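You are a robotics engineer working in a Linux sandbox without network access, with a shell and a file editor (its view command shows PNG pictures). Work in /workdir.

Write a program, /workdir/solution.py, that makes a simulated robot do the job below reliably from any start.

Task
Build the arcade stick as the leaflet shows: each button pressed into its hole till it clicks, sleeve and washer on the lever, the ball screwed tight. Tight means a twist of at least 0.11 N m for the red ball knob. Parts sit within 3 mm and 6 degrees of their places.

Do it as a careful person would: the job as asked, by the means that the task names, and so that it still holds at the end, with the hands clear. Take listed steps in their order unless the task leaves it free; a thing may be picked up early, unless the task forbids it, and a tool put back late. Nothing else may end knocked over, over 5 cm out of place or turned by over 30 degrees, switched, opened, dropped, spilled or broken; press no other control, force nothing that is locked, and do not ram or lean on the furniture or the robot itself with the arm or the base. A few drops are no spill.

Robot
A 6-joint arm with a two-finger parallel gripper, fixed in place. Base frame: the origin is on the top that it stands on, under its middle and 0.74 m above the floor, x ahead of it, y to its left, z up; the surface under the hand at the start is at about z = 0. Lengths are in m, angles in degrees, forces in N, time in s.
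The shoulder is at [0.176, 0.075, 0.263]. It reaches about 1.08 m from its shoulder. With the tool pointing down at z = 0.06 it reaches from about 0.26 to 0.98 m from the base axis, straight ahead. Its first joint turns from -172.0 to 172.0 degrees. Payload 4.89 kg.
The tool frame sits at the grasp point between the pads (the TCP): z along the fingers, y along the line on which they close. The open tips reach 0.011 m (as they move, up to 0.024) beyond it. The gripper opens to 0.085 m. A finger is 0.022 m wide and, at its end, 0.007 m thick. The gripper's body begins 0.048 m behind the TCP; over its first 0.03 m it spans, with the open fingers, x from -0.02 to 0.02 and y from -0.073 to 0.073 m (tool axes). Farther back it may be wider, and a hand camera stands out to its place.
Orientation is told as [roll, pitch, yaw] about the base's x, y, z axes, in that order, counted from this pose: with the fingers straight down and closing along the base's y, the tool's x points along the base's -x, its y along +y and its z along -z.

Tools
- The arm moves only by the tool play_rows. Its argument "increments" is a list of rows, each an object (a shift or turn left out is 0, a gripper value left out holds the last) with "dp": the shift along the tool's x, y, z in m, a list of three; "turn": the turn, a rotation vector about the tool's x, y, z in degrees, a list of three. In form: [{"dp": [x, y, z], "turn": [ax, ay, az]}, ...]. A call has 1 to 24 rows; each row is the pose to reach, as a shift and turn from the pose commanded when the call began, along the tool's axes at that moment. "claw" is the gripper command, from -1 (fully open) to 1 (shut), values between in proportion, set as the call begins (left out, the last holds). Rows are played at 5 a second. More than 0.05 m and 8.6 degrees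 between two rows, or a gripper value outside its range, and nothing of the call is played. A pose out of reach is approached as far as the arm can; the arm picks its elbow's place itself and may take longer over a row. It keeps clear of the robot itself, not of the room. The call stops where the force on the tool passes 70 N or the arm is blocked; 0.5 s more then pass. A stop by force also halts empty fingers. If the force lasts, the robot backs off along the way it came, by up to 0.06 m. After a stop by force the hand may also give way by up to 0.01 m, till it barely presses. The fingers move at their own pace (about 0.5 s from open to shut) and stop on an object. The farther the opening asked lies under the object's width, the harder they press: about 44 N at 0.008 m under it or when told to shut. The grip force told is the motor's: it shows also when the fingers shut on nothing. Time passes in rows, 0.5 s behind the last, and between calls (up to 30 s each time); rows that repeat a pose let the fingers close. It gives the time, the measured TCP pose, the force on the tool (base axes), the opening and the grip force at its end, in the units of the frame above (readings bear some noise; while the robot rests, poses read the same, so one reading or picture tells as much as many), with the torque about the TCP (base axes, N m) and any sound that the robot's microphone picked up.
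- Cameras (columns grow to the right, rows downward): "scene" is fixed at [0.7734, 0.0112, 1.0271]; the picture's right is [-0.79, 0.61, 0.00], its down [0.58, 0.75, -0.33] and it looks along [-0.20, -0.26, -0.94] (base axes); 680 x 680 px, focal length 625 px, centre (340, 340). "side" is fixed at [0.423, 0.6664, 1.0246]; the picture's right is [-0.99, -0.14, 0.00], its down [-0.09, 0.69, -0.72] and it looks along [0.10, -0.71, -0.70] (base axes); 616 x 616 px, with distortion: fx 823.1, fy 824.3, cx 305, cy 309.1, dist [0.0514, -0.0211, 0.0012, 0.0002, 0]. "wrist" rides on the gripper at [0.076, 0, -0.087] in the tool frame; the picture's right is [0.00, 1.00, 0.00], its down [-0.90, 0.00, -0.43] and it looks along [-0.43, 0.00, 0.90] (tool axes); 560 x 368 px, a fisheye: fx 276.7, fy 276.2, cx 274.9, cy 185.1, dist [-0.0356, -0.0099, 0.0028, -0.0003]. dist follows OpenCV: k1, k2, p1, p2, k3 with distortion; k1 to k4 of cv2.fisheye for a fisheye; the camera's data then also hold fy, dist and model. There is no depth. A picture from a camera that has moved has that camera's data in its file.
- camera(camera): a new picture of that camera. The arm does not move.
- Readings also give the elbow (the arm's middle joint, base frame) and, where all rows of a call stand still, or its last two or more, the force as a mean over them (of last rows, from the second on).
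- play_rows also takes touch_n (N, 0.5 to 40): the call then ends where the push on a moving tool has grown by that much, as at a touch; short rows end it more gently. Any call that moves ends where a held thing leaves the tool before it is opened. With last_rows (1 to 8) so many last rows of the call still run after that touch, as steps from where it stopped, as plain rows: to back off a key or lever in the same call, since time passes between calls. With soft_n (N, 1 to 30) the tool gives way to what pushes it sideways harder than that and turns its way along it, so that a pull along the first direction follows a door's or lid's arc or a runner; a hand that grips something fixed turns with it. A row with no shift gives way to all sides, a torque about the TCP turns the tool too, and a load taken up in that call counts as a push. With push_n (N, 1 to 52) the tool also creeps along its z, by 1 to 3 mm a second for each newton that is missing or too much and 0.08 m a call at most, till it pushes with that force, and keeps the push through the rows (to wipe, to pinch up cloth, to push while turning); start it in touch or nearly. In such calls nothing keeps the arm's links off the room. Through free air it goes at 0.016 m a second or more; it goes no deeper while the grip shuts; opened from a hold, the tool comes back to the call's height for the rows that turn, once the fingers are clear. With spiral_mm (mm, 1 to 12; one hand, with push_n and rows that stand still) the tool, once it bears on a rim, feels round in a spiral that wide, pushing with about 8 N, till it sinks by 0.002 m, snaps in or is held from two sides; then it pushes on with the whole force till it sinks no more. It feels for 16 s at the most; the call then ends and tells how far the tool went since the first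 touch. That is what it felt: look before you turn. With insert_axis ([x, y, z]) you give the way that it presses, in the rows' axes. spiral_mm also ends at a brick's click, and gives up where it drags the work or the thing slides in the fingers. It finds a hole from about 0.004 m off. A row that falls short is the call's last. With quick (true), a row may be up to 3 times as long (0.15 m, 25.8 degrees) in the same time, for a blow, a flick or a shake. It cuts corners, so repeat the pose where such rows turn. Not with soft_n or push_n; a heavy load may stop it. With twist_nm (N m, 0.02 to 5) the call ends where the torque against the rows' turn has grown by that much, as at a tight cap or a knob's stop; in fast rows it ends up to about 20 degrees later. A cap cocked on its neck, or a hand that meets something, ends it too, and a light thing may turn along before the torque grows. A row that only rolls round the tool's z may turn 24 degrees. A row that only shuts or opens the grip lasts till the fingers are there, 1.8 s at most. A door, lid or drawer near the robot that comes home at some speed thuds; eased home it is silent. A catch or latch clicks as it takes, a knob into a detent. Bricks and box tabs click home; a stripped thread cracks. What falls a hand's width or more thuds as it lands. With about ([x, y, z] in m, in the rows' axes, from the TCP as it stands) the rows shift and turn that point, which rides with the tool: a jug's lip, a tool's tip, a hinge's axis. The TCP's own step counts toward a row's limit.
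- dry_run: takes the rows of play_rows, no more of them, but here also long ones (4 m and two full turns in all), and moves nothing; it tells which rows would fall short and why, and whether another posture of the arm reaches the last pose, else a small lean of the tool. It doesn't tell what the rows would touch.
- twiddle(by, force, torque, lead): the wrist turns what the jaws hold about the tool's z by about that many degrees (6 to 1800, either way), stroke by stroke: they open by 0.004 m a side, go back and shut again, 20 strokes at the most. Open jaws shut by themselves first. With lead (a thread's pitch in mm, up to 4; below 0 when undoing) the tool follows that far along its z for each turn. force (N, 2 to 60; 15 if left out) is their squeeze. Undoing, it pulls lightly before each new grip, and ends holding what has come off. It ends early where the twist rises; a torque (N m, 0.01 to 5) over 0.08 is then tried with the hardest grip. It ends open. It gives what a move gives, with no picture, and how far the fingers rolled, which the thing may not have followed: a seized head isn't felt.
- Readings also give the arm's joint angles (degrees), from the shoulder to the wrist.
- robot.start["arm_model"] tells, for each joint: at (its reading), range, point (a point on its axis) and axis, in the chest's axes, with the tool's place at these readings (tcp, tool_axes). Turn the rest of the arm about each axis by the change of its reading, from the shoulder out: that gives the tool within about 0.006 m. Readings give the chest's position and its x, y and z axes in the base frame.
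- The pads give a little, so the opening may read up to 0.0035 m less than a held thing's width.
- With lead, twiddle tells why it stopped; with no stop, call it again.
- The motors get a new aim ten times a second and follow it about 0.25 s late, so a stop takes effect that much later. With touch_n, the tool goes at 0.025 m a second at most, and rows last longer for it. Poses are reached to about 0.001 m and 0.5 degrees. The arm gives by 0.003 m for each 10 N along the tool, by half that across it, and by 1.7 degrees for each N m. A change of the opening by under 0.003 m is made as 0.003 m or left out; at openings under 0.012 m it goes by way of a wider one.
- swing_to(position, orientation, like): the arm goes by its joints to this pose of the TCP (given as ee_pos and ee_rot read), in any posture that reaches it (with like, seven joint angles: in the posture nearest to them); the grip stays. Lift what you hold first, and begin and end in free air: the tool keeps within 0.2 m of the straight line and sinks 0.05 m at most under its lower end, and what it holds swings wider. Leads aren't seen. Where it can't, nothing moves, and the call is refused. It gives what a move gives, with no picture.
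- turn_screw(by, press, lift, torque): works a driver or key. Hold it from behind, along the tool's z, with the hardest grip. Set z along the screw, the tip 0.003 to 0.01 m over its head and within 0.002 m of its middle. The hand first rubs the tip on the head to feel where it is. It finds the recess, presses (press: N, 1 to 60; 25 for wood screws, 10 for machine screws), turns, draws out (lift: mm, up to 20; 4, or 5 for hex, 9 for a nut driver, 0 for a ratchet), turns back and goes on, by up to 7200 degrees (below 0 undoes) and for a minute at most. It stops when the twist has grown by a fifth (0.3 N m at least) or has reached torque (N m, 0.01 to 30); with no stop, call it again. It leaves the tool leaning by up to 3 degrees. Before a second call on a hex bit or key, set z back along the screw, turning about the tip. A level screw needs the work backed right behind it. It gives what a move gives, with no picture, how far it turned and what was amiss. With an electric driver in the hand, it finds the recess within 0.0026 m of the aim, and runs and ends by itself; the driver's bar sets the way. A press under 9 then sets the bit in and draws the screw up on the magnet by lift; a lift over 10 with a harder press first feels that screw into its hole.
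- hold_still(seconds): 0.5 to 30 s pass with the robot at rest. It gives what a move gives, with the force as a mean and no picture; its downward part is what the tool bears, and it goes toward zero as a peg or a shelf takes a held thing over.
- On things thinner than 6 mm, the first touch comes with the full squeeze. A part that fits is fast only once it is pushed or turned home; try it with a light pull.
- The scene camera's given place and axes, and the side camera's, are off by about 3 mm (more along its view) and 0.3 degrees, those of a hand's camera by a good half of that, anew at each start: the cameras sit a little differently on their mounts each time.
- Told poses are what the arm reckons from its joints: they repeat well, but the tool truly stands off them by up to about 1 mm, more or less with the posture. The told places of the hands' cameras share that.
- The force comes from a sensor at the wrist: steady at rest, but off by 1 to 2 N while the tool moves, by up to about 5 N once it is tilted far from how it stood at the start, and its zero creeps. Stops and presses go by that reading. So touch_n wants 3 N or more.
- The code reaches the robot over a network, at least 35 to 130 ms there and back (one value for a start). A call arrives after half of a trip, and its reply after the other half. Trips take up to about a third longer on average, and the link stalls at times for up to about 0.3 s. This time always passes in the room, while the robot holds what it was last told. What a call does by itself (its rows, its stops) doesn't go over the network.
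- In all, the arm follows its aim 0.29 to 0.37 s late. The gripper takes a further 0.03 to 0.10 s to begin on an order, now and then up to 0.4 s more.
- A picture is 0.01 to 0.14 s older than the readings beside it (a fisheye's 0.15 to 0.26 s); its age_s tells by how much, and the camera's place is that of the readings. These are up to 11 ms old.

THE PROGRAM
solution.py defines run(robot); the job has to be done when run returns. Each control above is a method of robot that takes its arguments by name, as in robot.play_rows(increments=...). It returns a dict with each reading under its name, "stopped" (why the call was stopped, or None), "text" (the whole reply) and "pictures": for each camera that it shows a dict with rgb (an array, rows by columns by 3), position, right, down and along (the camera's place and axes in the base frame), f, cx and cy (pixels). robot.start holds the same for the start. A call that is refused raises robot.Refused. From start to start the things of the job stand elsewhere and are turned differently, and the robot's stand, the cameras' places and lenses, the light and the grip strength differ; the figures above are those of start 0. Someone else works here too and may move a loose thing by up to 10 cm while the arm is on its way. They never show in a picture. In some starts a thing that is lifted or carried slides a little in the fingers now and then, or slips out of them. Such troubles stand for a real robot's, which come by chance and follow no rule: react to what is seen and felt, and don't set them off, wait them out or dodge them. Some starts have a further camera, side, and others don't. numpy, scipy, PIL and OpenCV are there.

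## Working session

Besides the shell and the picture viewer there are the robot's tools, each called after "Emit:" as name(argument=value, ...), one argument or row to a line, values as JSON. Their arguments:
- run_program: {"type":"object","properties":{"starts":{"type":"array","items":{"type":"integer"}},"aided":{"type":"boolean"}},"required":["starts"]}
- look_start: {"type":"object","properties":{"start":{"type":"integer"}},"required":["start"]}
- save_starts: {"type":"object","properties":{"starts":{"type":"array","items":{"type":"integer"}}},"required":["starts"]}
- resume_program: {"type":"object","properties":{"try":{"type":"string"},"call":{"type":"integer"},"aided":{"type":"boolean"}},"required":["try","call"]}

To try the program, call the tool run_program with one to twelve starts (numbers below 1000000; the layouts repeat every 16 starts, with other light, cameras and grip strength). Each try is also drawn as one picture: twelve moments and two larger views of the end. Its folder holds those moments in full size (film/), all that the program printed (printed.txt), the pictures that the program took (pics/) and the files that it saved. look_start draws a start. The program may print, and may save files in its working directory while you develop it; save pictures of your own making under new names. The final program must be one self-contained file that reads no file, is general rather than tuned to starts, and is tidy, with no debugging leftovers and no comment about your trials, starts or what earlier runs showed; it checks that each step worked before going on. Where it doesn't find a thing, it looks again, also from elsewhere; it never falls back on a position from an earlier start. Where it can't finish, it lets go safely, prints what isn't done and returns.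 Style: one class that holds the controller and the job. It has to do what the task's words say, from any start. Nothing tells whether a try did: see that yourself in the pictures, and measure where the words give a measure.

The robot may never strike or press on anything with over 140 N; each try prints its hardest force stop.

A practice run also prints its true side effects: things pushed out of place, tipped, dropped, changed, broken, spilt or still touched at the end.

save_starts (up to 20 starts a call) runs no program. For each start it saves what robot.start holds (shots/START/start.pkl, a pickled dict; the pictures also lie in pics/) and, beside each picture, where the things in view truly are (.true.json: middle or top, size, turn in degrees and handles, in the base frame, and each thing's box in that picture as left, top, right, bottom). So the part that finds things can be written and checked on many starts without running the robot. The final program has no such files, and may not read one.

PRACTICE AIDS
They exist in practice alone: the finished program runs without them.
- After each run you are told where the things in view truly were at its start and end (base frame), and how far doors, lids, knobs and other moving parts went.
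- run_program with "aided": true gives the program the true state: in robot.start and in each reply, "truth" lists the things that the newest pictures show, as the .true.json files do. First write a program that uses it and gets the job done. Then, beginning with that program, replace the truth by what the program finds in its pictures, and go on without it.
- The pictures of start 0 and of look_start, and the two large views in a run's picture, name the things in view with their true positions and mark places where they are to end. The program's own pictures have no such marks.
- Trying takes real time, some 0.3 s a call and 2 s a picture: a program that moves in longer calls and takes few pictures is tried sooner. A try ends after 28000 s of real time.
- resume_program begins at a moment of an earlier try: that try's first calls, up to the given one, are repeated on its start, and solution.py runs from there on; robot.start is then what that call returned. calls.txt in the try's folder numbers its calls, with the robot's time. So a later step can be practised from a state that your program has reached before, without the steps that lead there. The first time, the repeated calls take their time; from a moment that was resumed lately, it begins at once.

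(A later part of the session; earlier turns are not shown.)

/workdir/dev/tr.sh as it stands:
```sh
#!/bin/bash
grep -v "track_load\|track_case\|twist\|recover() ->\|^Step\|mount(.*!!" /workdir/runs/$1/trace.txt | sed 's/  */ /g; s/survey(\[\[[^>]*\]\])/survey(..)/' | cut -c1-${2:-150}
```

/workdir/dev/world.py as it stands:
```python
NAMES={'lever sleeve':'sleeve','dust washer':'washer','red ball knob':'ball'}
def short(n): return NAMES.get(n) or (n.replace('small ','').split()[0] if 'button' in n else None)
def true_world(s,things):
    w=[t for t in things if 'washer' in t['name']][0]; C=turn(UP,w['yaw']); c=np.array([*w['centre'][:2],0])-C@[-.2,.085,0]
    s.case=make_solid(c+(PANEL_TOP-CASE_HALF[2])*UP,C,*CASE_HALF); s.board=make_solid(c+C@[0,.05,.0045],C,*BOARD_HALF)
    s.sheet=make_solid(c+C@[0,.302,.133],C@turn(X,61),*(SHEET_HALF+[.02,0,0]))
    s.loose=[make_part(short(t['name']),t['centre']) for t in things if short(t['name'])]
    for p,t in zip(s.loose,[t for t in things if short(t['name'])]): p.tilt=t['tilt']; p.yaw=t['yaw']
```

Emit:
run_program(
  starts=[48,52,53,58,62,50,51,54,55,56,60,61],
  aided=true,
)

```text
start 48: the program ran to its end; ended at 1797 s after 1005 calls; force stops 0; side effects: none; picture: runs/019_start48/film.png
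truly, at the start (base frame, m): lever sleeve middle [0.596, -0.5, 0.021], turned 177.0 degrees; dust washer middle [0.644, -0.488, 0.018], turned 135.0 degrees; red arcade button middle [0.598, 0.048, 0.016], turned 161.0 degrees; blue arcade button middle [0.733, -0.56, 0.025], turned 149.0 degrees; yellow arcade button middle [0.706, -0.423, 0.025], turned -86.0 degrees; green arcade button middle [0.364, -0.102, 0.025], turned -45.0 degrees; yellow arcade button middle [0.405, -0.317, 0.025], turned 125.0 degrees; green arcade button middle [0.795, -0.403, 0.025], turned 23.0 degrees; red arcade button middle [0.499, -0.429, 0.025], turned -12.0 degrees; blue arcade button middle [0.349, 0.009, 0.016], turned -133.0 degrees; small white arcade button middle [0.315, -0.326, 0.025], turned -142.0 degrees; small orange arcade button middle [0.632, -0.626, 0.025], turned -110.0 degrees; red ball knob middle [0.244, -0.218, 0.025], turned 24.0 degrees
truly, at the end (base frame, m): lever sleeve middle [0.628, -0.346, 0.076], turned -178.0 degrees; dust washer middle [0.629, -0.346, 0.065], turned 136.0 degrees; red arcade button middle [0.561, -0.3, 0.058], turned 134.0 degrees; blue arcade button middle [0.523, -0.281, 0.058], turned 105.0 degrees; yellow arcade button middle [0.495, -0.253, 0.058], turned 178.0 degrees; green arcade button middle [0.471, -0.22, 0.058], turned -13.0 degrees; yellow arcade button middle [0.594, -0.274, 0.058], turned -51.0 degrees; green arcade button middle [0.556, -0.256, 0.058], turned -84.0 degrees; red arcade button middle [0.527, -0.227, 0.058], turned -11.0 degrees; blue arcade button middle [0.503, -0.195, 0.058], turned -142.0 degrees; small white arcade button middle [0.478, -0.301, 0.058], turned -120.0 degrees; small orange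 arcade button middle [0.45, -0.273, 0.058], turned 121.0 degrees; red ball knob middle [0.628, -0.346, 0.104], turned 67.0 degrees; arcade stick case middle [0.563, -0.287, 0.053], turned 135.0 degrees; arcade work board middle [0.527, -0.322, 0.011], turned 135.0 degrees; arcade stick leaflet middle [0.329, -0.519, 0.133], turned 135.0 degrees
Step 3 (red): it has moved.
The arcade stick is built.
done 13 calls 1005 robot 1797s real 1930s cpu 265s

start 52: the program ran to its end; ended at 1614 s after 947 calls; force stops 0; side effects: none; picture: runs/019_start52/film.png
truly, at the start (base frame, m): lever sleeve middle [0.111, -0.741, 0.021], turned -180.0 degrees; dust washer middle [0.209, -0.799, 0.018], turned 90.0 degrees; red arcade button middle [0.425, -0.409, 0.016], turned 138.0 degrees; blue arcade button middle [0.206, -0.851, 0.025], turned 72.0 degrees; yellow arcade button middle [0.351, -0.95, 0.016], turned 40.0 degrees; green arcade button middle [0.118, -0.297, 0.025], turned 80.0 degrees; yellow arcade button middle [0.284, -0.399, 0.025], turned -90.0 degrees; green arcade button middle [0.49, -0.882, 0.016], turned 84.0 degrees; red arcade button middle [0.284, -0.799, 0.025], turned -90.0 degrees; blue arcade button middle [0.354, -0.247, 0.016], turned -47.0 degrees; small white arcade button middle [0.097, -0.401, 0.025], turned 152.0 degrees; small orange arcade button middle [0.144, -0.869, 0.025], turned 5.0 degrees; red ball knob middle [0.271, -0.323, 0.025], turned -62.0 degrees
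truly, at the end (base frame, m): lever sleeve middle [0.299, -0.687, 0.076], turned -175.0 degrees; dust washer middle [0.299, -0.687, 0.065], turned 105.0 degrees; red arcade button middle [0.284, -0.608, 0.058], turned 116.0 degrees; blue arcade button middle [0.27, -0.568, 0.058], turned 55.0 degrees; yellow arcade button middle [0.325, -0.613, 0.058], turned -43.0 degrees; green arcade button middle [0.276, -0.488, 0.058], turned 123.0 degrees; yellow arcade button middle [0.27, -0.528, 0.058], turned -106.0 degrees; green arcade button middle [0.311, -0.573, 0.058], turned -67.0 degrees; red arcade button middle [0.311, -0.533, 0.058], turned -56.0 degrees; blue arcade button middle [0.317, -0.493, 0.058], turned 72.0 degrees; small white arcade button middle [0.224, -0.55, 0.058], turned 5.0 degrees; small orange arcade button middle [0.224, -0.51, 0.058], turned -56.0 degrees; red ball knob middle [0.299, -0.688, 0.104], turned 157.0 degrees; arcade stick case middle [0.294, -0.6, 0.053], turned 90.0 degrees; arcade work board middle [0.244, -0.6, 0.011], turned 90.0 degrees; arcade stick leaflet middle [-0.037, -0.596, 0.133], turned 90.0 degrees
The arcade stick is built.
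done 13 calls 947 robot 1614s real 1816s cpu 247s

start 53: the program ran to its end; ended at 1473 s after 834 calls; force stops 0; side effects: none; picture: runs/019_start53/film.png
truly, at the start (base frame, m): lever sleeve middle [0.59, -0.367, 0.021], turned -95.0 degrees; dust washer middle [0.8, -0.29, 0.018], turned -180.0 degrees; red arcade button middle [0.318, -0.185, 0.025], turned 172.0 degrees; blue arcade button middle [0.849, -0.227, 0.025], turned 172.0 degrees; yellow arcade button middle [0.728, -0.013, 0.016], turned -62.0 degrees; green arcade button middle [0.374, -0.392, 0.025], turned -50.0 degrees; yellow arcade button middle [0.523, -0.34, 0.025], turned 79.0 degrees; green arcade button middle [0.901, -0.153, 0.025], turned -135.0 degrees; red arcade button middle [0.714, -0.404, 0.025], turned 158.0 degrees; blue arcade button middle [0.344, -0.035, 0.016], turned -62.0 degrees; small white arcade button middle [0.449, -0.353, 0.025], turned 130.0 degrees; small orange arcade button middle [0.89, -0.327, 0.025], turned 160.0 degrees; red ball knob middle [0.284, -0.255, 0.025], turned 133.0 degrees; arcade stick case middle [0.6, -0.205, 0.053], turned 180.0 degrees
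truly, at the end (base frame, m): lever sleeve middle [0.51, -0.427, 0.007], turned 128.0 degrees; dust washer middle [0.8, -0.29, 0.018], turned -180.0 degrees; red arcade button middle [0.534, -0.188, 0.058], turned -60.0 degrees; blue arcade button middle [0.569, -0.229, 0.058], turned 79.0 degrees; yellow arcade button middle [0.614, -0.174, 0.058], turned -43.0 degrees; green arcade button middle [0.489, -0.224, 0.058], turned -88.0 degrees; yellow arcade button middle [0.529, -0.229, 0.058], turned 124.0 degrees; green arcade button middle [0.574, -0.188, 0.058], turned -170.0 degrees; red arcade button middle [0.609, -0.215, 0.058], turned 155.0 degrees; blue arcade button middle [0.494, -0.183, 0.058], turned 66.0 degrees; small white arcade button middle [0.551, -0.275, 0.058], turned -129.0 degrees; small orange arcade button middle [0.511, -0.275, 0.058], turned 63.0 degrees; red ball knob middle [0.284, -0.255, 0.025], turned 133.0 degrees; arcade stick leaflet middle [0.59, -0.538, 0.133], turned 180.0 degrees; arcade work board middle [0.6, -0.255, 0.011], turned -180.0 degrees; arcade stick case middle [0.601, -0.205, 0.053], turned -180.0 degrees
Step 11 (sleeve): it cannot be grasped there.
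Step 11 (sleeve): it cannot be grasped there.
Step 11 (sleeve): it cannot be grasped there.
Step 11 (sleeve): it cannot be grasped there.
Step 11 (sleeve): it cannot be grasped there.
Not done: sleeve, washer, ball.
done 10 calls 834 robot 1473s real 1612s cpu 248s

start 58: the program ran to its end; ended at 1951 s after 1148 calls; force stops 0; side effects: none; picture: runs/019_start58/film.png
truly, at the start (base frame, m): lever sleeve middle [0.706, -0.364, 0.021], turned -125.0 degrees; dust washer middle [0.8, -0.29, 0.018], turned -180.0 degrees; red arcade button middle [0.237, -0.168, 0.016], turned -4.0 degrees; blue arcade button middle [0.844, -0.347, 0.025], turned -100.0 degrees; yellow arcade button middle [0.812, 0.026, 0.016], turned -81.0 degrees; green arcade button middle [0.37, -0.337, 0.025], turned -177.0 degrees; yellow arcade button middle [0.497, -0.337, 0.025], turned 63.0 degrees; green arcade button middle [0.909, -0.138, 0.025], turned 174.0 degrees; red arcade button middle [0.8, -0.215, 0.025], turned 0.0 degrees; blue arcade button middle [0.334, -0.183, 0.025], turned -86.0 degrees; small white arcade button middle [0.637, -0.404, 0.025], turned 51.0 degrees; small orange arcade button middle [0.915, -0.377, 0.025], turned -15.0 degrees; red ball knob middle [0.375, -0.258, 0.025], turned -80.0 degrees; arcade stick case middle [0.6, -0.205, 0.053], turned 180.0 degrees
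truly, at the end (base frame, m): lever sleeve middle [0.689, -0.2, 0.076], turned -114.0 degrees; dust washer middle [0.689, -0.2, 0.065], turned 180.0 degrees; red arcade button middle [0.534, -0.189, 0.058], turned 76.0 degrees; blue arcade button middle [0.494, -0.183, 0.058], turned 176.0 degrees; yellow arcade button middle [0.614, -0.174, 0.058], turned 49.0 degrees; green arcade button middle [0.489, -0.224, 0.058], turned 155.0 degrees; yellow arcade button middle [0.529, -0.23, 0.058], turned 137.0 degrees; green arcade button middle [0.574, -0.188, 0.058], turned -137.0 degrees; red arcade button middle [0.609, -0.215, 0.058], turned 42.0 degrees; blue arcade button middle [0.569, -0.229, 0.058], turned -161.0 degrees; small white arcade button middle [0.551, -0.275, 0.058], turned 59.0 degrees; small orange arcade button middle [0.511, -0.276, 0.058], turned 81.0 degrees; red ball knob middle [0.689, -0.2, 0.104], turned 116.0 degrees; arcade stick case middle [0.601, -0.205, 0.053], turned -180.0 degrees; arcade work board middle [0.6, -0.256, 0.011], turned 180.0 degrees; arcade stick leaflet middle [0.667, -0.536, 0.133], turned 180.0 degrees
Step 7 (yellow): it has moved.
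Step 7 (yellow): stopped in row 20: the held thing left the tool; the commanded pose is now the measured one.
Step 12 (washer): it cannot be grasped there.
Step 12 (washer): the arm fell short.
The arcade stick is built.
done 13 calls 1148 robot 1951s real 2117s cpu 321s

start 62: the program ran to its end; ended at 1774 s after 1009 calls; force stops 0; side effects: none; picture: runs/019_start62/film.png
truly, at the start (base frame, m): lever sleeve middle [0.545, -0.357, 0.021], turned -59.0 degrees; dust washer middle [0.8, -0.29, 0.018], turned 180.0 degrees; red arcade button middle [0.256, -0.138, 0.016], turned -124.0 degrees; blue arcade button middle [0.943, -0.244, 0.016], turned 82.0 degrees; yellow arcade button middle [0.806, -0.119, 0.025], turned 79.0 degrees; green arcade button middle [0.364, -0.375, 0.025], turned 70.0 degrees; yellow arcade button middle [0.44, -0.381, 0.025], turned 54.0 degrees; green arcade button middle [0.767, -0.066, 0.016], turned 81.0 degrees; red arcade button middle [0.781, -0.351, 0.025], turned -114.0 degrees; blue arcade button middle [0.401, -0.135, 0.025], turned -129.0 degrees; small white arcade button middle [0.615, -0.35, 0.025], turned 162.0 degrees; small orange arcade button middle [0.903, -0.373, 0.025], turned 111.0 degrees; red ball knob middle [0.282, -0.338, 0.025], turned -73.0 degrees; arcade stick case middle [0.6, -0.205, 0.053], turned 180.0 degrees; arcade work board middle [0.6, -0.255, 0.011], turned 180.0 degrees; arcade stick leaflet middle [0.609, -0.538, 0.133], turned -179.0 degrees
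truly, at the end (base frame, m): lever sleeve middle [0.689, -0.2, 0.076], turned -71.0 degrees; dust washer middle [0.688, -0.2, 0.065], turned 178.0 degrees; red arcade button middle [0.534, -0.188, 0.058], turned 13.0 degrees; blue arcade button middle [0.494, -0.182, 0.058], turned -33.0 degrees; yellow arcade button middle [0.529, -0.229, 0.058], turned -81.0 degrees; green arcade button middle [0.574, -0.188, 0.058], turned 116.0 degrees; yellow arcade button middle [0.614, -0.174, 0.058], turned 87.0 degrees; green arcade button middle [0.489, -0.223, 0.058], turned -73.0 degrees; red arcade button middle [0.609, -0.215, 0.058], turned -143.0 degrees; blue arcade button middle [0.569, -0.229, 0.058], turned -82.0 degrees; small white arcade button middle [0.551, -0.275, 0.058], turned 168.0 degrees; small orange arcade button middle [0.511, -0.275, 0.058], turned 80.0 degrees; red ball knob middle [0.689, -0.2, 0.104], turned -44.0 degrees; arcade stick case middle [0.601, -0.205, 0.053], turned -180.0 degrees; arcade work board middle [0.6, -0.255, 0.011], turned 180.0 degrees; arcade stick leaflet middle [0.609, -0.538, 0.133], turned -179.0 degrees
The arcade stick is built.
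done 13 calls 1009 robot 1774s real 1957s cpu 271s

start 50: the program ran to its end; ended at 1792 s after 1017 calls; force stops 1, the hardest at 133 N; side effects: none; picture: runs/019_start50/film.png
truly, at the start (base frame, m): lever sleeve middle [0.619, -0.365, 0.021], turned -156.0 degrees; dust washer middle [0.8, -0.29, 0.018], turned -180.0 degrees; red arcade button middle [0.353, -0.068, 0.016], turned 34.0 degrees; blue arcade button middle [0.949, -0.349, 0.016], turned 53.0 degrees; yellow arcade button middle [0.919, -0.175, 0.025], turned -169.0 degrees; green arcade button middle [0.255, -0.233, 0.016], turned 106.0 degrees; yellow arcade button middle [0.529, -0.341, 0.025], turned -34.0 degrees; green arcade button middle [0.811, -0.204, 0.025], turned 175.0 degrees; red arcade button middle [0.801, -0.395, 0.025], turned -165.0 degrees; blue arcade button middle [0.385, -0.157, 0.025], turned 172.0 degrees; small white arcade button middle [0.422, -0.318, 0.025], turned 164.0 degrees; small orange arcade button middle [0.885, -0.224, 0.025], turned -87.0 degrees; red ball knob middle [0.364, -0.319, 0.025], turned -79.0 degrees; arcade stick case middle [0.6, -0.205, 0.053], turned 180.0 degrees
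truly, at the end (base frame, m): lever sleeve middle [0.688, -0.201, 0.076], turned -156.0 degrees; dust washer middle [0.688, -0.2, 0.065], turned 180.0 degrees; red arcade button middle [0.534, -0.189, 0.058], turned 72.0 degrees; blue arcade button middle [0.494, -0.183, 0.058], turned -59.0 degrees; yellow arcade button middle [0.529, -0.23, 0.058], turned 122.0 degrees; green arcade button middle [0.574, -0.189, 0.058], turned -109.0 degrees; yellow arcade button middle [0.613, -0.175, 0.058], turned -34.0 degrees; green arcade button middle [0.489, -0.224, 0.058], turned 168.0 degrees; red arcade button middle [0.609, -0.216, 0.058], turned -169.0 degrees; blue arcade button middle [0.569, -0.23, 0.058], turned 112.0 degrees; small white arcade button middle [0.551, -0.276, 0.058], turned -137.0 degrees; small orange arcade button middle [0.511, -0.276, 0.058], turned -39.0 degrees; red ball knob middle [0.68, -0.421, 0.022], turned 72.0 degrees; arcade stick leaflet middle [0.582, -0.528, 0.133], turned 180.0 degrees; arcade work board middle [0.6, -0.255, 0.011], turned -180.0 degrees; arcade stick case middle [0.601, -0.206, 0.053], turned -180.0 degrees
Step 13 (ball): it has moved.
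Step 13 (ball): it has moved.
Step 13 (ball): it has moved.
Step 13 (ball): it has moved.
Step 13 (ball): it has moved.
Not done: ball.
done 12 calls 1017 robot 1792s real 1910s cpu 302s

start 51: the program ran to its end; ended at 968 s after 534 calls; force stops 0; side effects: none; picture: runs/019_start51/film.png
truly, at the start (base frame, m): lever sleeve middle [0.655, -0.445, 0.021], turned -178.0 degrees; dust washer middle [0.75, -0.34, 0.018], turned -180.0 degrees; red arcade button middle [0.359, -0.073, 0.016], turned 31.0 degrees; blue arcade button middle [0.829, -0.445, 0.025], turned -77.0 degrees; yellow arcade button middle [0.682, -0.094, 0.016], turned -142.0 degrees; green arcade button middle [0.196, -0.348, 0.016], turned 56.0 degrees; yellow arcade button middle [0.483, -0.39, 0.025], turned 156.0 degrees; green arcade button middle [0.762, -0.106, 0.016], turned -63.0 degrees; red arcade button middle [0.641, -0.395, 0.025], turned 166.0 degrees; blue arcade button middle [0.353, -0.13, 0.016], turned -178.0 degrees; small white arcade button middle [0.339, -0.294, 0.025], turned 118.0 degrees; small orange arcade button middle [0.861, -0.383, 0.025], turned 62.0 degrees; red ball knob middle [0.272, -0.401, 0.025], turned 173.0 degrees; arcade stick case middle [0.55, -0.255, 0.053], turned 180.0 degrees
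truly, at the end (base frame, m): lever sleeve middle [0.655, -0.445, 0.021], turned -178.0 degrees; dust washer middle [0.75, -0.34, 0.018], turned -180.0 degrees; red arcade button middle [0.359, -0.073, 0.016], turned 31.0 degrees; blue arcade button middle [0.829, -0.445, 0.025], turned -77.0 degrees; yellow arcade button middle [0.478, -0.279, 0.058], turned -114.0 degrees; green arcade button middle [0.196, -0.348, 0.016], turned 56.0 degrees; yellow arcade button middle [-0.025, -0.241, 0.016], turned 106.0 degrees; green arcade button middle [0.438, -0.273, 0.058], turned 58.0 degrees; red arcade button middle [0.558, -0.265, 0.058], turned 168.0 degrees; blue arcade button middle [0.518, -0.279, 0.058], turned -69.0 degrees; small white arcade button middle [0.5, -0.325, 0.058], turned 117.0 degrees; small orange arcade button middle [0.46, -0.325, 0.058], turned 52.0 degrees; red ball knob middle [0.272, -0.401, 0.025], turned 173.0 degrees
Step 7 (yellow): it cannot be grasped there.
Step 7 (yellow): it cannot be grasped there.
Step 7 (yellow): it cannot be grasped there.
Step 7 (yellow): it cannot be grasped there.
Step 7 (yellow): it cannot be grasped there.
Not done: yellow, green, red, blue, sleeve, washer, ball.
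done 6 calls 534 robot 968s real 1118s cpu 166s

start 54: the program ran to its end; ended at 1679 s after 961 calls; force stops 0; side effects: none; picture: runs/019_start54/film.png
truly, at the start (base frame, m): lever sleeve middle [0.571, -0.36, 0.021], turned 117.0 degrees; dust washer middle [0.8, -0.29, 0.018], turned 180.0 degrees; red arcade button middle [0.255, -0.122, 0.016], turned 81.0 degrees; blue arcade button middle [0.897, -0.312, 0.025], turned -22.0 degrees; yellow arcade button middle [0.898, -0.15, 0.025], turned 117.0 degrees; green arcade button middle [0.326, -0.254, 0.025], turned 79.0 degrees; yellow arcade button middle [0.4, -0.215, 0.025], turned 0.0 degrees; green arcade button middle [0.706, -0.018, 0.016], turned -53.0 degrees; red arcade button middle [0.66, -0.36, 0.025], turned -34.0 degrees; blue arcade button middle [0.373, -0.146, 0.025], turned -6.0 degrees; small white arcade button middle [0.414, -0.33, 0.025], turned -27.0 degrees; small orange arcade button middle [0.89, -0.384, 0.025], turned -25.0 degrees; red ball knob middle [0.29, -0.358, 0.025], turned 100.0 degrees
truly, at the end (base frame, m): lever sleeve middle [0.689, -0.2, 0.076], turned -70.0 degrees; dust washer middle [0.689, -0.201, 0.065], turned -179.0 degrees; red arcade button middle [0.534, -0.188, 0.058], turned 121.0 degrees; blue arcade button middle [0.494, -0.182, 0.058], turned -131.0 degrees; yellow arcade button middle [0.613, -0.174, 0.058], turned 41.0 degrees; green arcade button middle [0.574, -0.188, 0.058], turned -145.0 degrees; yellow arcade button middle [0.529, -0.229, 0.058], turned -37.0 degrees; green arcade button middle [0.489, -0.223, 0.058], turned 55.0 degrees; red arcade button middle [0.609, -0.215, 0.058], turned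 -25.0 degrees; blue arcade button middle [0.569, -0.229, 0.058], turned -141.0 degrees; small white arcade button middle [0.551, -0.275, 0.058], turned 173.0 degrees; small orange arcade button middle [0.511, -0.275, 0.058], turned -35.0 degrees; red ball knob middle [0.689, -0.2, 0.104], turned -85.0 degrees; arcade stick case middle [0.601, -0.205, 0.053], turned -180.0 degrees; arcade work board middle [0.6, -0.255, 0.011], turned 180.0 degrees; arcade stick leaflet middle [0.618, -0.524, 0.133], turned -179.0 degrees
The arcade stick is built.
done 13 calls 961 robot 1678s real 1847s cpu 248s

start 55: the program ran to its end; ended at 1612 s after 916 calls; force stops 0; side effects: none; picture: runs/019_start55/film.png
truly, at the start (base frame, m): lever sleeve middle [0.794, -0.422, 0.007], turned 180.0 degrees; dust washer middle [0.8, -0.29, 0.018], turned -180.0 degrees; red arcade button middle [0.422, 0.002, 0.016], turned 89.0 degrees; blue arcade button middle [0.855, -0.441, 0.016], turned -16.0 degrees; yellow arcade button middle [0.785, 0.012, 0.016], turned 73.0 degrees; green arcade button middle [0.357, -0.322, 0.025], turned -15.0 degrees; yellow arcade button middle [0.548, -0.366, 0.025], turned -65.0 degrees; green arcade button middle [0.852, -0.019, 0.016], turned 110.0 degrees; red arcade button middle [0.746, -0.375, 0.025], turned -134.0 degrees; blue arcade button middle [0.304, -0.138, 0.025], turned 175.0 degrees; small white arcade button middle [0.603, -0.373, 0.025], turned 166.0 degrees; small orange arcade button middle [0.963, -0.34, 0.013], turned -120.0 degrees; red ball knob middle [0.176, -0.331, 0.016], turned -124.0 degrees; arcade stick case middle [0.6, -0.205, 0.053], turned -180.0 degrees; arcade work board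 middle [0.6, -0.255, 0.011], turned -180.0 degrees
truly, at the end (base frame, m): lever sleeve middle [0.688, -0.2, 0.076], turned 95.0 degrees; dust washer middle [0.689, -0.201, 0.065], turned 180.0 degrees; red arcade button middle [0.534, -0.189, 0.058], turned -97.0 degrees; blue arcade button middle [0.494, -0.183, 0.058], turned -29.0 degrees; yellow arcade button middle [0.614, -0.175, 0.058], turned 101.0 degrees; green arcade button middle [0.489, -0.224, 0.058], turned -42.0 degrees; yellow arcade button middle [0.529, -0.23, 0.058], turned 157.0 degrees; green arcade button middle [0.574, -0.189, 0.058], turned 105.0 degrees; red arcade button middle [0.609, -0.216, 0.058], turned -135.0 degrees; blue arcade button middle [0.569, -0.23, 0.058], turned 104.0 degrees; small white arcade button middle [0.551, -0.276, 0.058], turned -168.0 degrees; small orange arcade button middle [0.511, -0.276, 0.058], turned 165.0 degrees; red ball knob middle [0.689, -0.2, 0.104], turned -122.0 degrees; arcade stick case middle [0.601, -0.206, 0.053], turned -180.0 degrees; arcade work board middle [0.601, -0.255, 0.011], turned 180.0 degrees; arcade stick leaflet middle [0.603, -0.536, 0.133], turned -179.0 degrees
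Step 1 (white): it has moved.
The arcade stick is built.
done 13 calls 916 robot 1612s real 1699s cpu 229s

start 56: the program ran to its end; ended at 1414 s after 831 calls; force stops 0; side effects: button green on the floor; picture: runs/019_start56/film.png
truly, at the start (base frame, m): lever sleeve middle [0.633, -0.359, 0.021], turned 92.0 degrees; dust washer middle [0.8, -0.29, 0.018], turned -180.0 degrees; red arcade button middle [0.234, -0.109, 0.016], turned -40.0 degrees; blue arcade button middle [0.87, -0.215, 0.025], turned 0.0 degrees; yellow arcade button middle [0.92, -0.008, 0.016], turned 121.0 degrees; green arcade button middle [0.363, -0.364, 0.025], turned -30.0 degrees; yellow arcade button middle [0.462, -0.391, 0.025], turned 103.0 degrees; green arcade button middle [0.762, -0.042, 0.016], turned -99.0 degrees; red arcade button middle [0.8, -0.215, 0.025], turned 0.0 degrees; blue arcade button middle [0.426, 0.02, 0.016], turned 132.0 degrees; small white arcade button middle [0.414, -0.348, 0.025], turned -4.0 degrees; small orange arcade button middle [0.875, -0.428, 0.013], turned -38.0 degrees; red ball knob middle [0.19, -0.328, 0.017], turned 118.0 degrees; arcade stick case middle [0.6, -0.205, 0.053], turned 180.0 degrees
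truly, at the end (base frame, m): 
Step 8 (green): it is nowhere in sight.
Step 8 (green): it is nowhere in sight.
Step 8 (green): it is nowhere in sight.
Step 8 (green): it is nowhere in sight.
Step 8 (green): it is nowhere in sight.
Not done: green, red, blue, sleeve, washer, ball.
done 7 calls 831 robot 1414s real 1624s cpu 263s

start 60: the program ran to its end; ended at 1627 s after 903 calls; force stops 0; side effects: button green on the floor; picture: runs/019_start60/film.png
truly, at the start (base frame, m): lever sleeve middle [0.501, -0.397, 0.021], turned -112.0 degrees; dust washer middle [0.75, -0.29, 0.018], turned -180.0 degrees; red arcade button middle [0.264, -0.069, 0.016], turned -164.0 degrees; blue arcade button middle [0.806, -0.409, 0.025], turned 142.0 degrees; yellow arcade button middle [0.75, -0.145, 0.025], turned 0.0 degrees; green arcade button middle [0.286, -0.342, 0.025], turned -25.0 degrees; yellow arcade button middle [0.376, -0.361, 0.025], turned -9.0 degrees; green arcade button middle [0.749, -0.063, 0.016], turned -160.0 degrees; red arcade button middle [0.712, -0.389, 0.025], turned 147.0 degrees; blue arcade button middle [0.338, -0.13, 0.025], turned -70.0 degrees; small white arcade button middle [0.508, -0.354, 0.025], turned 148.0 degrees; small orange arcade button middle [0.825, -0.256, 0.025], turned -90.0 degrees; red ball knob middle [0.267, -0.279, 0.025], turned -120.0 degrees; arcade stick leaflet middle [0.55, -0.535, 0.133], turned 180.0 degrees; arcade stick case middle [0.55, -0.205, 0.053], turned 180.0 degrees; arcade work board middle [0.55, -0.255, 0.011], turned 180.0 degrees
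truly, at the end (base frame, m): lever sleeve middle [0.501, -0.397, 0.021], turned -112.0 degrees; dust washer middle [0.75, -0.29, 0.018], turned -180.0 degrees; red arcade button middle [0.264, -0.069, 0.016], turned -164.0 degrees; blue arcade button middle [0.518, -0.229, 0.058], turned -143.0 degrees; yellow arcade button middle [0.478, -0.229, 0.058], turned -31.0 degrees; green arcade button middle [0.438, -0.223, 0.058], turned -28.0 degrees; yellow arcade button middle [0.563, -0.174, 0.058], turned 15.0 degrees; green arcade button middle [0.724, 0.197, -0.724], turned 168.0 degrees; red arcade button middle [0.558, -0.215, 0.058], turned -56.0 degrees; blue arcade button middle [0.338, -0.13, 0.025], turned -70.0 degrees; small white arcade button middle [0.5, -0.275, 0.058], turned 169.0 degrees; small orange arcade button middle [0.46, -0.275, 0.058], turned 63.0 degrees; red ball knob middle [0.267, -0.279, 0.025], turned -120.0 degrees; arcade stick case middle [0.55, -0.205, 0.053], turned -180.0 degrees; arcade stick leaflet middle [0.55, -0.535, 0.133], turned 180.0 degrees; arcade work board middle [0.55, -0.255, 0.011], turned -180.0 degrees
Step 8 (green): it is nowhere in sight.
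Step 8 (green): it is nowhere in sight.
Step 8 (green): it is nowhere in sight.
Step 8 (green): it is nowhere in sight.
Step 8 (green): it is nowhere in sight.
Not done: green, red, blue, sleeve, washer, ball.
done 7 calls 903 robot 1627s real 1742s cpu 268s

start 61: the program ran to its end; ended at 1052 s after 634 calls; force stops 0; side effects: none; picture: runs/019_start61/film.png
truly, at the start (base frame, m): lever sleeve middle [0.662, -0.303, 0.021], turned -141.0 degrees; dust washer middle [0.8, -0.19, 0.018], turned 180.0 degrees; red arcade button middle [0.282, -0.039, 0.025], turned 87.0 degrees; blue arcade button middle [0.884, -0.131, 0.025], turned 17.0 degrees; yellow arcade button middle [0.837, 0.035, 0.016], turned -11.0 degrees; green arcade button middle [0.366, -0.236, 0.025], turned 121.0 degrees; yellow arcade button middle [0.522, -0.303, 0.025], turned 19.0 degrees; green arcade button middle [0.939, 0.008, 0.016], turned -68.0 degrees; red arcade button middle [0.8, -0.115, 0.025], turned 0.0 degrees; blue arcade button middle [0.404, 0.081, 0.016], turned -10.0 degrees; small white arcade button middle [0.4, -0.185, 0.025], turned 0.0 degrees; small orange arcade button middle [0.836, -0.268, 0.025], turned 87.0 degrees; red ball knob middle [0.305, -0.21, 0.025], turned 178.0 degrees; arcade stick case middle [0.6, -0.105, 0.053], turned 180.0 degrees; arcade work board middle [0.6, -0.155, 0.011], turned 180.0 degrees; arcade stick leaflet middle [0.6, -0.435, 0.133], turned 180.0 degrees
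truly, at the end (base frame, m): lever sleeve middle [0.662, -0.303, 0.021], turned -141.0 degrees; dust washer middle [0.8, -0.19, 0.018], turned -180.0 degrees; red arcade button middle [0.282, -0.039, 0.025], turned 87.0 degrees; blue arcade button middle [0.568, -0.129, 0.058], turned 81.0 degrees; yellow arcade button middle [0.528, -0.129, 0.058], turned 120.0 degrees; green arcade button middle [0.488, -0.123, 0.058], turned 137.0 degrees; yellow arcade button middle [0.151, -0.543, 0.016], turned -111.0 degrees; green arcade button middle [0.939, 0.008, 0.016], turned -68.0 degrees; red arcade button middle [0.608, -0.115, 0.058], turned 6.0 degrees; blue arcade button middle [0.404, 0.081, 0.016], turned -10.0 degrees; small white arcade button middle [0.55, -0.175, 0.058], turned 17.0 degrees; small orange arcade button middle [0.51, -0.175, 0.058], turned -58.0 degrees; red ball knob middle [0.305, -0.21, 0.025], turned 178.0 degrees; arcade stick case middle [0.6, -0.105, 0.053], turned -180.0 degrees; arcade stick leaflet middle [0.6, -0.435, 0.133], turned 180.0 degrees; arcade work board middle [0.6, -0.155, 0.011], turned -180.0 degrees
Step 7 (yellow): it is nowhere in sight.
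Step 7 (yellow): it is nowhere in sight.
Step 7 (yellow): it is nowhere in sight.
Step 7 (yellow): it is nowhere in sight.
Step 7 (yellow): it is nowhere in sight.
Not done: yellow, green, red, blue, sleeve, washer, ball.
done 6 calls 634 robot 1052s real 1282s cpu 188s
```

```bash
cd /workdir; grep -n -i "force\b\|stopped" runs/019_start50/calls.txt | head -20; cd dev; ./tr.sh 019_start50 170 | tail -75
```

```text
 #654-658 inspect(<red [368.6 4. 16. ] t0 s0.94>) -> <red [372.4 -0.9 16.2] t81 s0.81> 
 #658-669 pick(<red [372.4 -0.9 16.2] t81 s0.81>) -> True load [ 1.7 -0.5 22. ] -35 gap 0.0331
 DROP red [ 207. -232. 57.]
 #669-672 set_down() !! (test)
 #674-678 survey(..) -> None [<red [427.9 102.2 16. ] t0 s0.94>,<red [ 358.5 -317.5 25. ] t0 s0.93>,<blue [ 945.9 -347.5 16. ] t0 s0.89>,<white [ 613.3 -366.1 25. ] t0 s0
 #678-682 sight_in_place(red) -> [None,None] 
 #682-687 inspect(<red [ 358.5 -317.5 25. ] t0 s0.93>) -> <ball [ 364.9 -321. 24.2] t0 s0.85> 
 #687-692 inspect(<red [427.9 102.2 16. ] t0 s0.94>) -> <red [425.4 100.6 15.5] t82 s0.78> 
 #692-699 pick(<red [425.4 100.6 15.5] t82 s0.78>) -> True load [-1.2 -0.1 23.1] 35 gap 0.0331
 #699-707 set_down() -> None 
 #707-712 inspect(<red [493. 0.6 17.5] t0 s2.00>) -> <red [492.4 1.1 16. ] t0 s0.89> 
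 #712-719 pick(<red [492.4 1.1 16. ] t0 s0.89>) -> True load [ 0. -0.1 24.2] -0 gap 0.0331
 #719-728 insert([ 0.067 -0.017 0. ]) -> True ('<red [ 533.6 -189.2 74.4] t0 s0.00>', array([0.7, 0.4, 0.2]))
 #730-739 press_button(red) -> None 
 #678-739 mount(red) -> None ==== t=1315
 #739-743 inspect(<blue [ 945.9 -347.5 16. ] t0 s0.89>) -> <blue [ 950.5 -350.5 16.5] t83 s0.75> 
 #743-750 pick(<blue [ 950.5 -350.5 16.5] t83 s0.75>) -> True load [-8.5 0. 14.9] 98 gap 0.0331
 DROP blue [-283. -80. 96.]
 #750-753 set_down() !! (test)
 #755-759 survey(..) -> None [<washer [ 796.2 -289.4 10.2] t0 s0.80>,<red [ 359.2 -317.3 25. ] t0 s0.93>,<white [ 614. -366. 25.] t0 s0.36>]
 #759-763 sight_in_place(blue) -> [None,None] 
 #763-765 inspect(<blue [ 878.4 -129.5 24. ] t0 s0.00>) -> None 
 #765-769 inspect(<blue [993.6 -95.1 16. ] t0 s0.94>) -> <blue [989.8 -95.7 16. ] t0 s0.73> 
 #769-777 pick(<blue [989.8 -95.7 16. ] t0 s0.73>) -> True load [-1.2 0.1 24.3] 6 gap 0.0331
 #777-786 insert([ 0.107 -0.023 0. ]) -> True ('<blue [ 494.5 -183.5 74.7] t0 s0.00>', array([ 0. , -0.2, 0.4]))
 #788-797 press_button(blue) -> None 
 #759-797 mount(blue) -> None ==== t=1403
 #797-802 inspect(<white [ 614. -366. 25.] t0 s0.36>) -> <sleeve [ 619.9 -366.8 20.5] t0 s0.70> 
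 #802-809 pick(<sleeve [ 619.9 -366.8 20.5] t0 s0.70>) -> True load [ 0.7 -0.1 22.4] -0 gap 0.014
 DROP sleeve [-67. 63. 118.]
 #809-812 insert([-0.088 -0.005 0. ]) !! (test)
 #814-818 survey(..) -> None [<red [ 359.2 -317.3 25. ] t0 s0.93>,<white [ 733. -292.4 80. ] t0 s0.29>,<white [ 483. -291.1 80. ] t0 s0.24>,<white [ 668.1 -272. 80. ] t0 
 #818-822 sight_in_place(sleeve) -> [None,None] 
 #822-827 inspect(<white [ 733. -292.4 80. ] t0 s0.29>) -> None 
 #827-832 inspect(<white [ 670.6 -272.1 80. ] t0 s0.59>) -> <sleeve [ 667.8 -271. 75.5] t0 s0.66> 
 #832-839 pick(<sleeve [ 667.8 -271. 75.5] t0 s0.66>) -> True load [-0. -0. 22.4] -0 gap 0.014
 #839-848 insert([-0.088 -0.005 0. ]) -> True ('<sleeve [ 689.1 -201.8 77.2] t0 s0.00>', array([-0.2, -0.5, 0.2]))
 #850-854 sight_in_place(sleeve) -> [<sleeve [ 689.1 -201.8 75.7] t0 s0.34>,0.0002] 
 #818-854 mount(sleeve) -> None ==== t=1500
 #854-858 inspect(<washer [ 798. -290.2 10.2] t0 s0.21>) -> <washer [ 800.5 -290.9 18.2] t0 s0.62> 
 #858-865 pick(<washer [ 800.5 -290.9 18.2] t0 s0.62>) -> True load [ 0.4 -0.3 17.6] -0 gap 0.0364
 DROP washer [-200. 85. 91.]
 #865-868 insert([-0.088 -0.005 0. ]) !! (test)
 #870-874 survey(..) -> None [<red [ 360.3 -317.1 25. ] t0 s0.93>,<washer [ 802.9 -291.9 10.2] t0 s0.86>]
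 #874-878 sight_in_place(washer) -> [None,None] 
 #878-883 inspect(<washer [ 802.9 -291.9 10.2] t0 s0.86>) -> <washer [ 801.4 -292.2 18.2] t0 s0.60> 
 #883-890 pick(<washer [ 801.4 -292.2 18.2] t0 s0.60>) -> True load [-0.2 0.2 17.6] 0 gap 0.0364
 #890-899 insert([-0.088 -0.005 0. ]) -> True ('<washer [ 689.2 -200.9 74.7] t0 s0.00>', array([ 0.1, -0.2, 0.5]))
 #901-905 sight_in_place(washer) -> [<washer [ 688.9 -200.9 65.2] t0 s0.66>,-0.0000] 
 #874-905 mount(washer) -> None ==== t=1582
 #905-910 inspect(<red [ 360.3 -317.1 25. ] t0 s0.93>) -> <ball [ 365. -320.5 24.9] t0 s0.85> 
 #910-916 find_flat(<ball [ 364.8 -320.6 24.8] t0 s0.85>) -> True 
 #916-923 pick(<ball [ 364.8 -320.6 24.8] t0 s0.85>) -> True load [-0.1 -0.3 12.4] -0 gap 0.0347
 DROP ball [ 36. 81. 126.]
 #923-926 insert([-0.088 -0.005 0. ]) !! (test)
 #928-932 survey(..) -> None [<red [ 683.9 -418.7 16. ] t0 s0.89>]
 #932-936 sight_in_place(ball) -> [None,None] 
 #936-941 inspect(<red [ 683.9 -418.7 16. ] t0 s0.89>) -> <ball [ 680.7 -421.9 17.3] t0 s0.44> 
 #941-944 find_flat(<ball [ 680.7 -421.9 17.3] t0 s0.44>) !! it has moved
 #946-950 sight_in_place(ball) -> [None,None] 
 #950-955 inspect(<ball [ 680.7 -421.9 17.3] t0 s0.44>) -> <ball [ 680.7 -421.9 17.5] t0 s0.45> 
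 #955-958 find_flat(<ball [ 680.7 -421.9 17.5] t0 s0.45>) !! it has moved
 #960-964 sight_in_place(ball) -> [None,None] 
 #964-969 inspect(<ball [ 680.7 -421.9 17.5] t0 s0.45>) -> <ball [ 680.5 -422. 18.1] t0 s0.47> 
 #969-972 find_flat(<ball [ 680.5 -422. 18.1] t0 s0.47>) !! it has moved
 #974-978 sight_in_place(ball) -> [None,None] 
 #978-983 inspect(<ball [ 680.5 -422. 18.1] t0 s0.47>) -> <ball [ 680.5 -422.1 18. ] t0 s0.48> 
 #983-986 find_flat(<ball [ 680.5 -422.1 18. ] t0 s0.48>) !! it has moved
 #988-992 sight_in_place(ball) -> [None,None] 
 #992-997 inspect(<ball [ 680.5 -422.1 18. ] t0 s0.48>) -> <ball [ 680.5 -422. 17.6] t0 s0.48> 
 #997-1000 find_flat(<ball [ 680.5 -422. 17.6] t0 s0.48>) !! it has moved
 #1002-1006 sight_in_place(ball) -> [None,None] 
 #1006-1011 inspect(<ball [ 680.5 -422. 17.6] t0 s0.48>) -> <ball [ 680.3 -422. 17.5] t0 s0.46> 
 #1011-1014 find_flat(<ball [ 680.3 -422. 17.5] t0 s0.46>) !! it has moved
Not done: ball.
```

```bash
cd /workdir/dev; cat t23.py proxy.py; sed -n 1,80p lib.py; head -5 ../runs/019_start50/calls.txt
```

```text
from lib import *
import pickle
def log(run):
    f=open(f'../runs/{run}/log.pkl','rb'); o=[]
    while True:
        try: c=pickle.load(f)
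        except EOFError: return o
        if c[0]!='note': o.append(c)
if __name__=='__main__':
  C=log(sys.argv[1])
  for i in range(int(sys.argv[2]),min(len(C),int(sys.argv[3])+1)):
    n,k,a=C[i]
    if n=='camera': print(i,'cam',[(t['name'][-9:],t['centre'],t['tilt']) for t in a.get('truth',[]) if len(sys.argv)>4 and any(x in t['name'] for x in sys.argv[4].split(','))])
    else: print(i,n[:4],len(k.get('increments',[])),{x:(round(y,2) if isinstance(y,float) else y) for x,y in k.items() if x!='increments'},(np.array(a['ee_pos'])*1e3).round(1),a['ee_rot'],a['wrist_force'],a['moment'][2],a['finger_gap'],a.get('heard',''),(a['stopped'] or '')[:70])
import pickle, time
class Proxy:
    """Development only: logs every call."""
    def __init__(s,robot):
        s.r=robot; s.start=robot.start; s.Refused=robot.Refused; s.f=open('log.pkl','wb'); s.n=0; s.t=0; s.put('start',{},robot.start)
    def put(s,name,k,a):
        b=dict(a); b['pictures']={c:{**p,'rgb':None} for c,p in a.get('pictures',{}).items()}
        pickle.dump((name,k,b),s.f); s.f.flush()
    def note(s,**k): pickle.dump(('note',k,{}),s.f); s.f.flush()
    def __getattr__(s,name):
        def f(**k):
            a=getattr(s.r,name)(**k); s.n+=1; s.t=a.get('time_s',s.t); s.put(name,k,a); return a
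        return f
from data import *
import json,time,sys
for f in ('../src/a_head.py','../src/b_vision.py','world.py'): exec(compile(open(f).read(),f,'exec'))
np.set_printoptions(suppress=True,linewidth=200)
def yaw(A): return np.degrees(np.arctan2(A[1,0],A[0,0]))
def start(n):
    d=pickle.load(open(f'../shots/{n}/start.pkl','rb')); th={}
    for c in d['pictures']:
        for t in json.load(open(f'../shots/{n}/pics/000_{c}.true.json'))['things']: th[(t['name'],tuple(t['centre']))]=t
    d['truth']=list(th.values()); return d
def pose(a): return np.array(a['ee_pos']),Rotation.from_euler('xyz',a['ee_rot'],degrees=True).as_matrix()@DOWN
def wview(s,err=np.zeros(6)):
    p,R=pose(s['reply']); return hidden(make_view(s['pic'],err),[p+b@R.T for b in hand_bodies(s['reply']['finger_gap'])])
def sview(d):
    p,R=pose(d); L=arm_chain(np.delete(d['joint angles'],2)[None])[2][0]
    cube=corners([-.05]*3,[.05]*3)
    return hidden(make_view(d['pictures']['scene']),[l+cube for l in L]+[p+corners([-.06,-.075,-.2],[.1,.075,.02])@R.T])
def diff(a,b): return np.r_[((a.centre-b.centre)@b.axes*1e3)[:2],(yaw(a.axes)-yaw(b.axes)+180)%360-180].round(1)
errs=pickle.load(open('../tmp/errs.pkl','rb'))
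def cropgrid(v,p,half,n):
    z=unit(p-v.origin); x=unit(np.cross(v.axes[:,1],z)); y=np.cross(z,x); a=np.linspace(-half,half,n)
    return p+a[None,:,None]*x+a[:,None,None]*y,x,y,z
def crop(v,p,half=.03,n=72,parts=(),img=None):
    g,x,y,z=cropgrid(v,p,half,n); im=sample(v.rgb if img is None else img,project(v,g)).copy()
    for q in parts:
        P=outline(v,q)[0]-v.origin; P=P/(P@z)[:,None]*np.linalg.norm(p-v.origin)
        for a,b in zip(P@x,P@y):
            i,j=int(round((b/half+1)/2*(n-1))),int(round((a/half+1)/2*(n-1)))
            if 0<=i<n and 0<=j<n: im[i,j]=(255,255,255) if q.name not in('white','sleeve') else (255,0,0)
    return im
exec(compile(open('../src/c_motion.py').read()+open('../src/d_see.py').read()+open('../src/e_job.py').read(),'cd','exec'))
def builder(n):
    d=start(n); s=ArcadeBuilder(Record(start=d)); w=Record(); true_world(w,d['truth']); s.case,s.board=w.case,w.board; v=sview(d)
    c,q=search_flat([v],w.case,case_polygons(range(10)),paleness,.03,0); v.origin+=w.case.centre-c.centre
    l=make_solid([*(s.case.centre+s.case.axes@[0,.306,0])[:2],.132],s.case.axes@turn(X,61),*SHEET_HALF)
    s.sheet,ql=search_flat([v],l,SHEET_DRAWINGS,paleness,.05,9)
    return s,w,v
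def report(s,w):
    o=[]; used=set()
    for p in w.loose:
        m=[q for q in s.loose if q.name==KIN.get(p.name,p.name) and apart(p,q)<.016]
        if m: used.add(id(m[0])); o.append('%s%.0f/%.2f'%(p.name[:2],apart(p,m[0])*1e3,m[0].score)) if (p.name in('sleeve','white','washer') or m[0].score<.25 or apart(p,m[0])>.007) else 0
        else: o.append('MISS-'+p.name)
    return ' '.join(o+['FALSE-%s%.2f%s'%(q.name,q.score,((q.centre-s.case.centre)@s.case.axes)[:2].round(2)) for q in s.loose if id(q) not in used])
def anyview(pic,reply,cam,err=np.zeros(6)):
    s=ArcadeBuilder(Record(start=reply,camera=lambda camera:{'pictures':{camera:pic}})); s.lens_error=err; return s.view(cam)
def wview(s,err=np.zeros(6)): return anyview(s['pic'],s['reply'],'wrist',err)
def sview(d): return anyview(d['pictures']['scene'],d,'scene')
def heavy(x):
    if isinstance(x,list): return [heavy(y) for y in x]
    if isinstance(x,Record) and hasattr(x,'name'): x.shape=SHAPES[x.name]
    return x
def events(run,*names):
    """yields (builder with logged state, args, call no, pictures before, pictures after); a picture is (reply_pose, reply_cam, camera)"""
    C=calls('../runs/'+run); P=[]; E=[]
    for n,k,a in C:
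        if 'ee_pos' in a: last=a
        if n=='camera': P.append((last,a,k['camera']))
        if n=='note' and k['enter'] in names: E.append((k,len(P)))
    for k,i in E:
        s=ArcadeBuilder(Record(start=C[0][2]))
        for key,v in k['state'].items(): setattr(s,key,heavy(v))
        s.event=k['enter']
        yield s,heavy(k['args']),k['n'],P[:i],P[i:]
def pview(s,p):
    v=anyview(p[1]['pictures'][p[2]],p[0],p[2],s.lens_error); v.boxes=s.boxes()
    if p[2]=='scene': v.origin+=s.scene_error
    return v
def tpart(p,name,near):
    T=[t for t in p[1].get('truth',[]) if short(t['name'])==name]
    return min(T,key=lambda t:np.linalg.norm(t['centre']-near)) if T else None
def label(im,t): im=np.ascontiguousarray(im); cv2.putText(im,t,(2,11),0,.4,(255,255,0),1); return im
1 0.1 s camera
2 3.5 s play_rows
3 3.5 s camera
4 8.5 s play_rows
5 9.8 s play_rows
```

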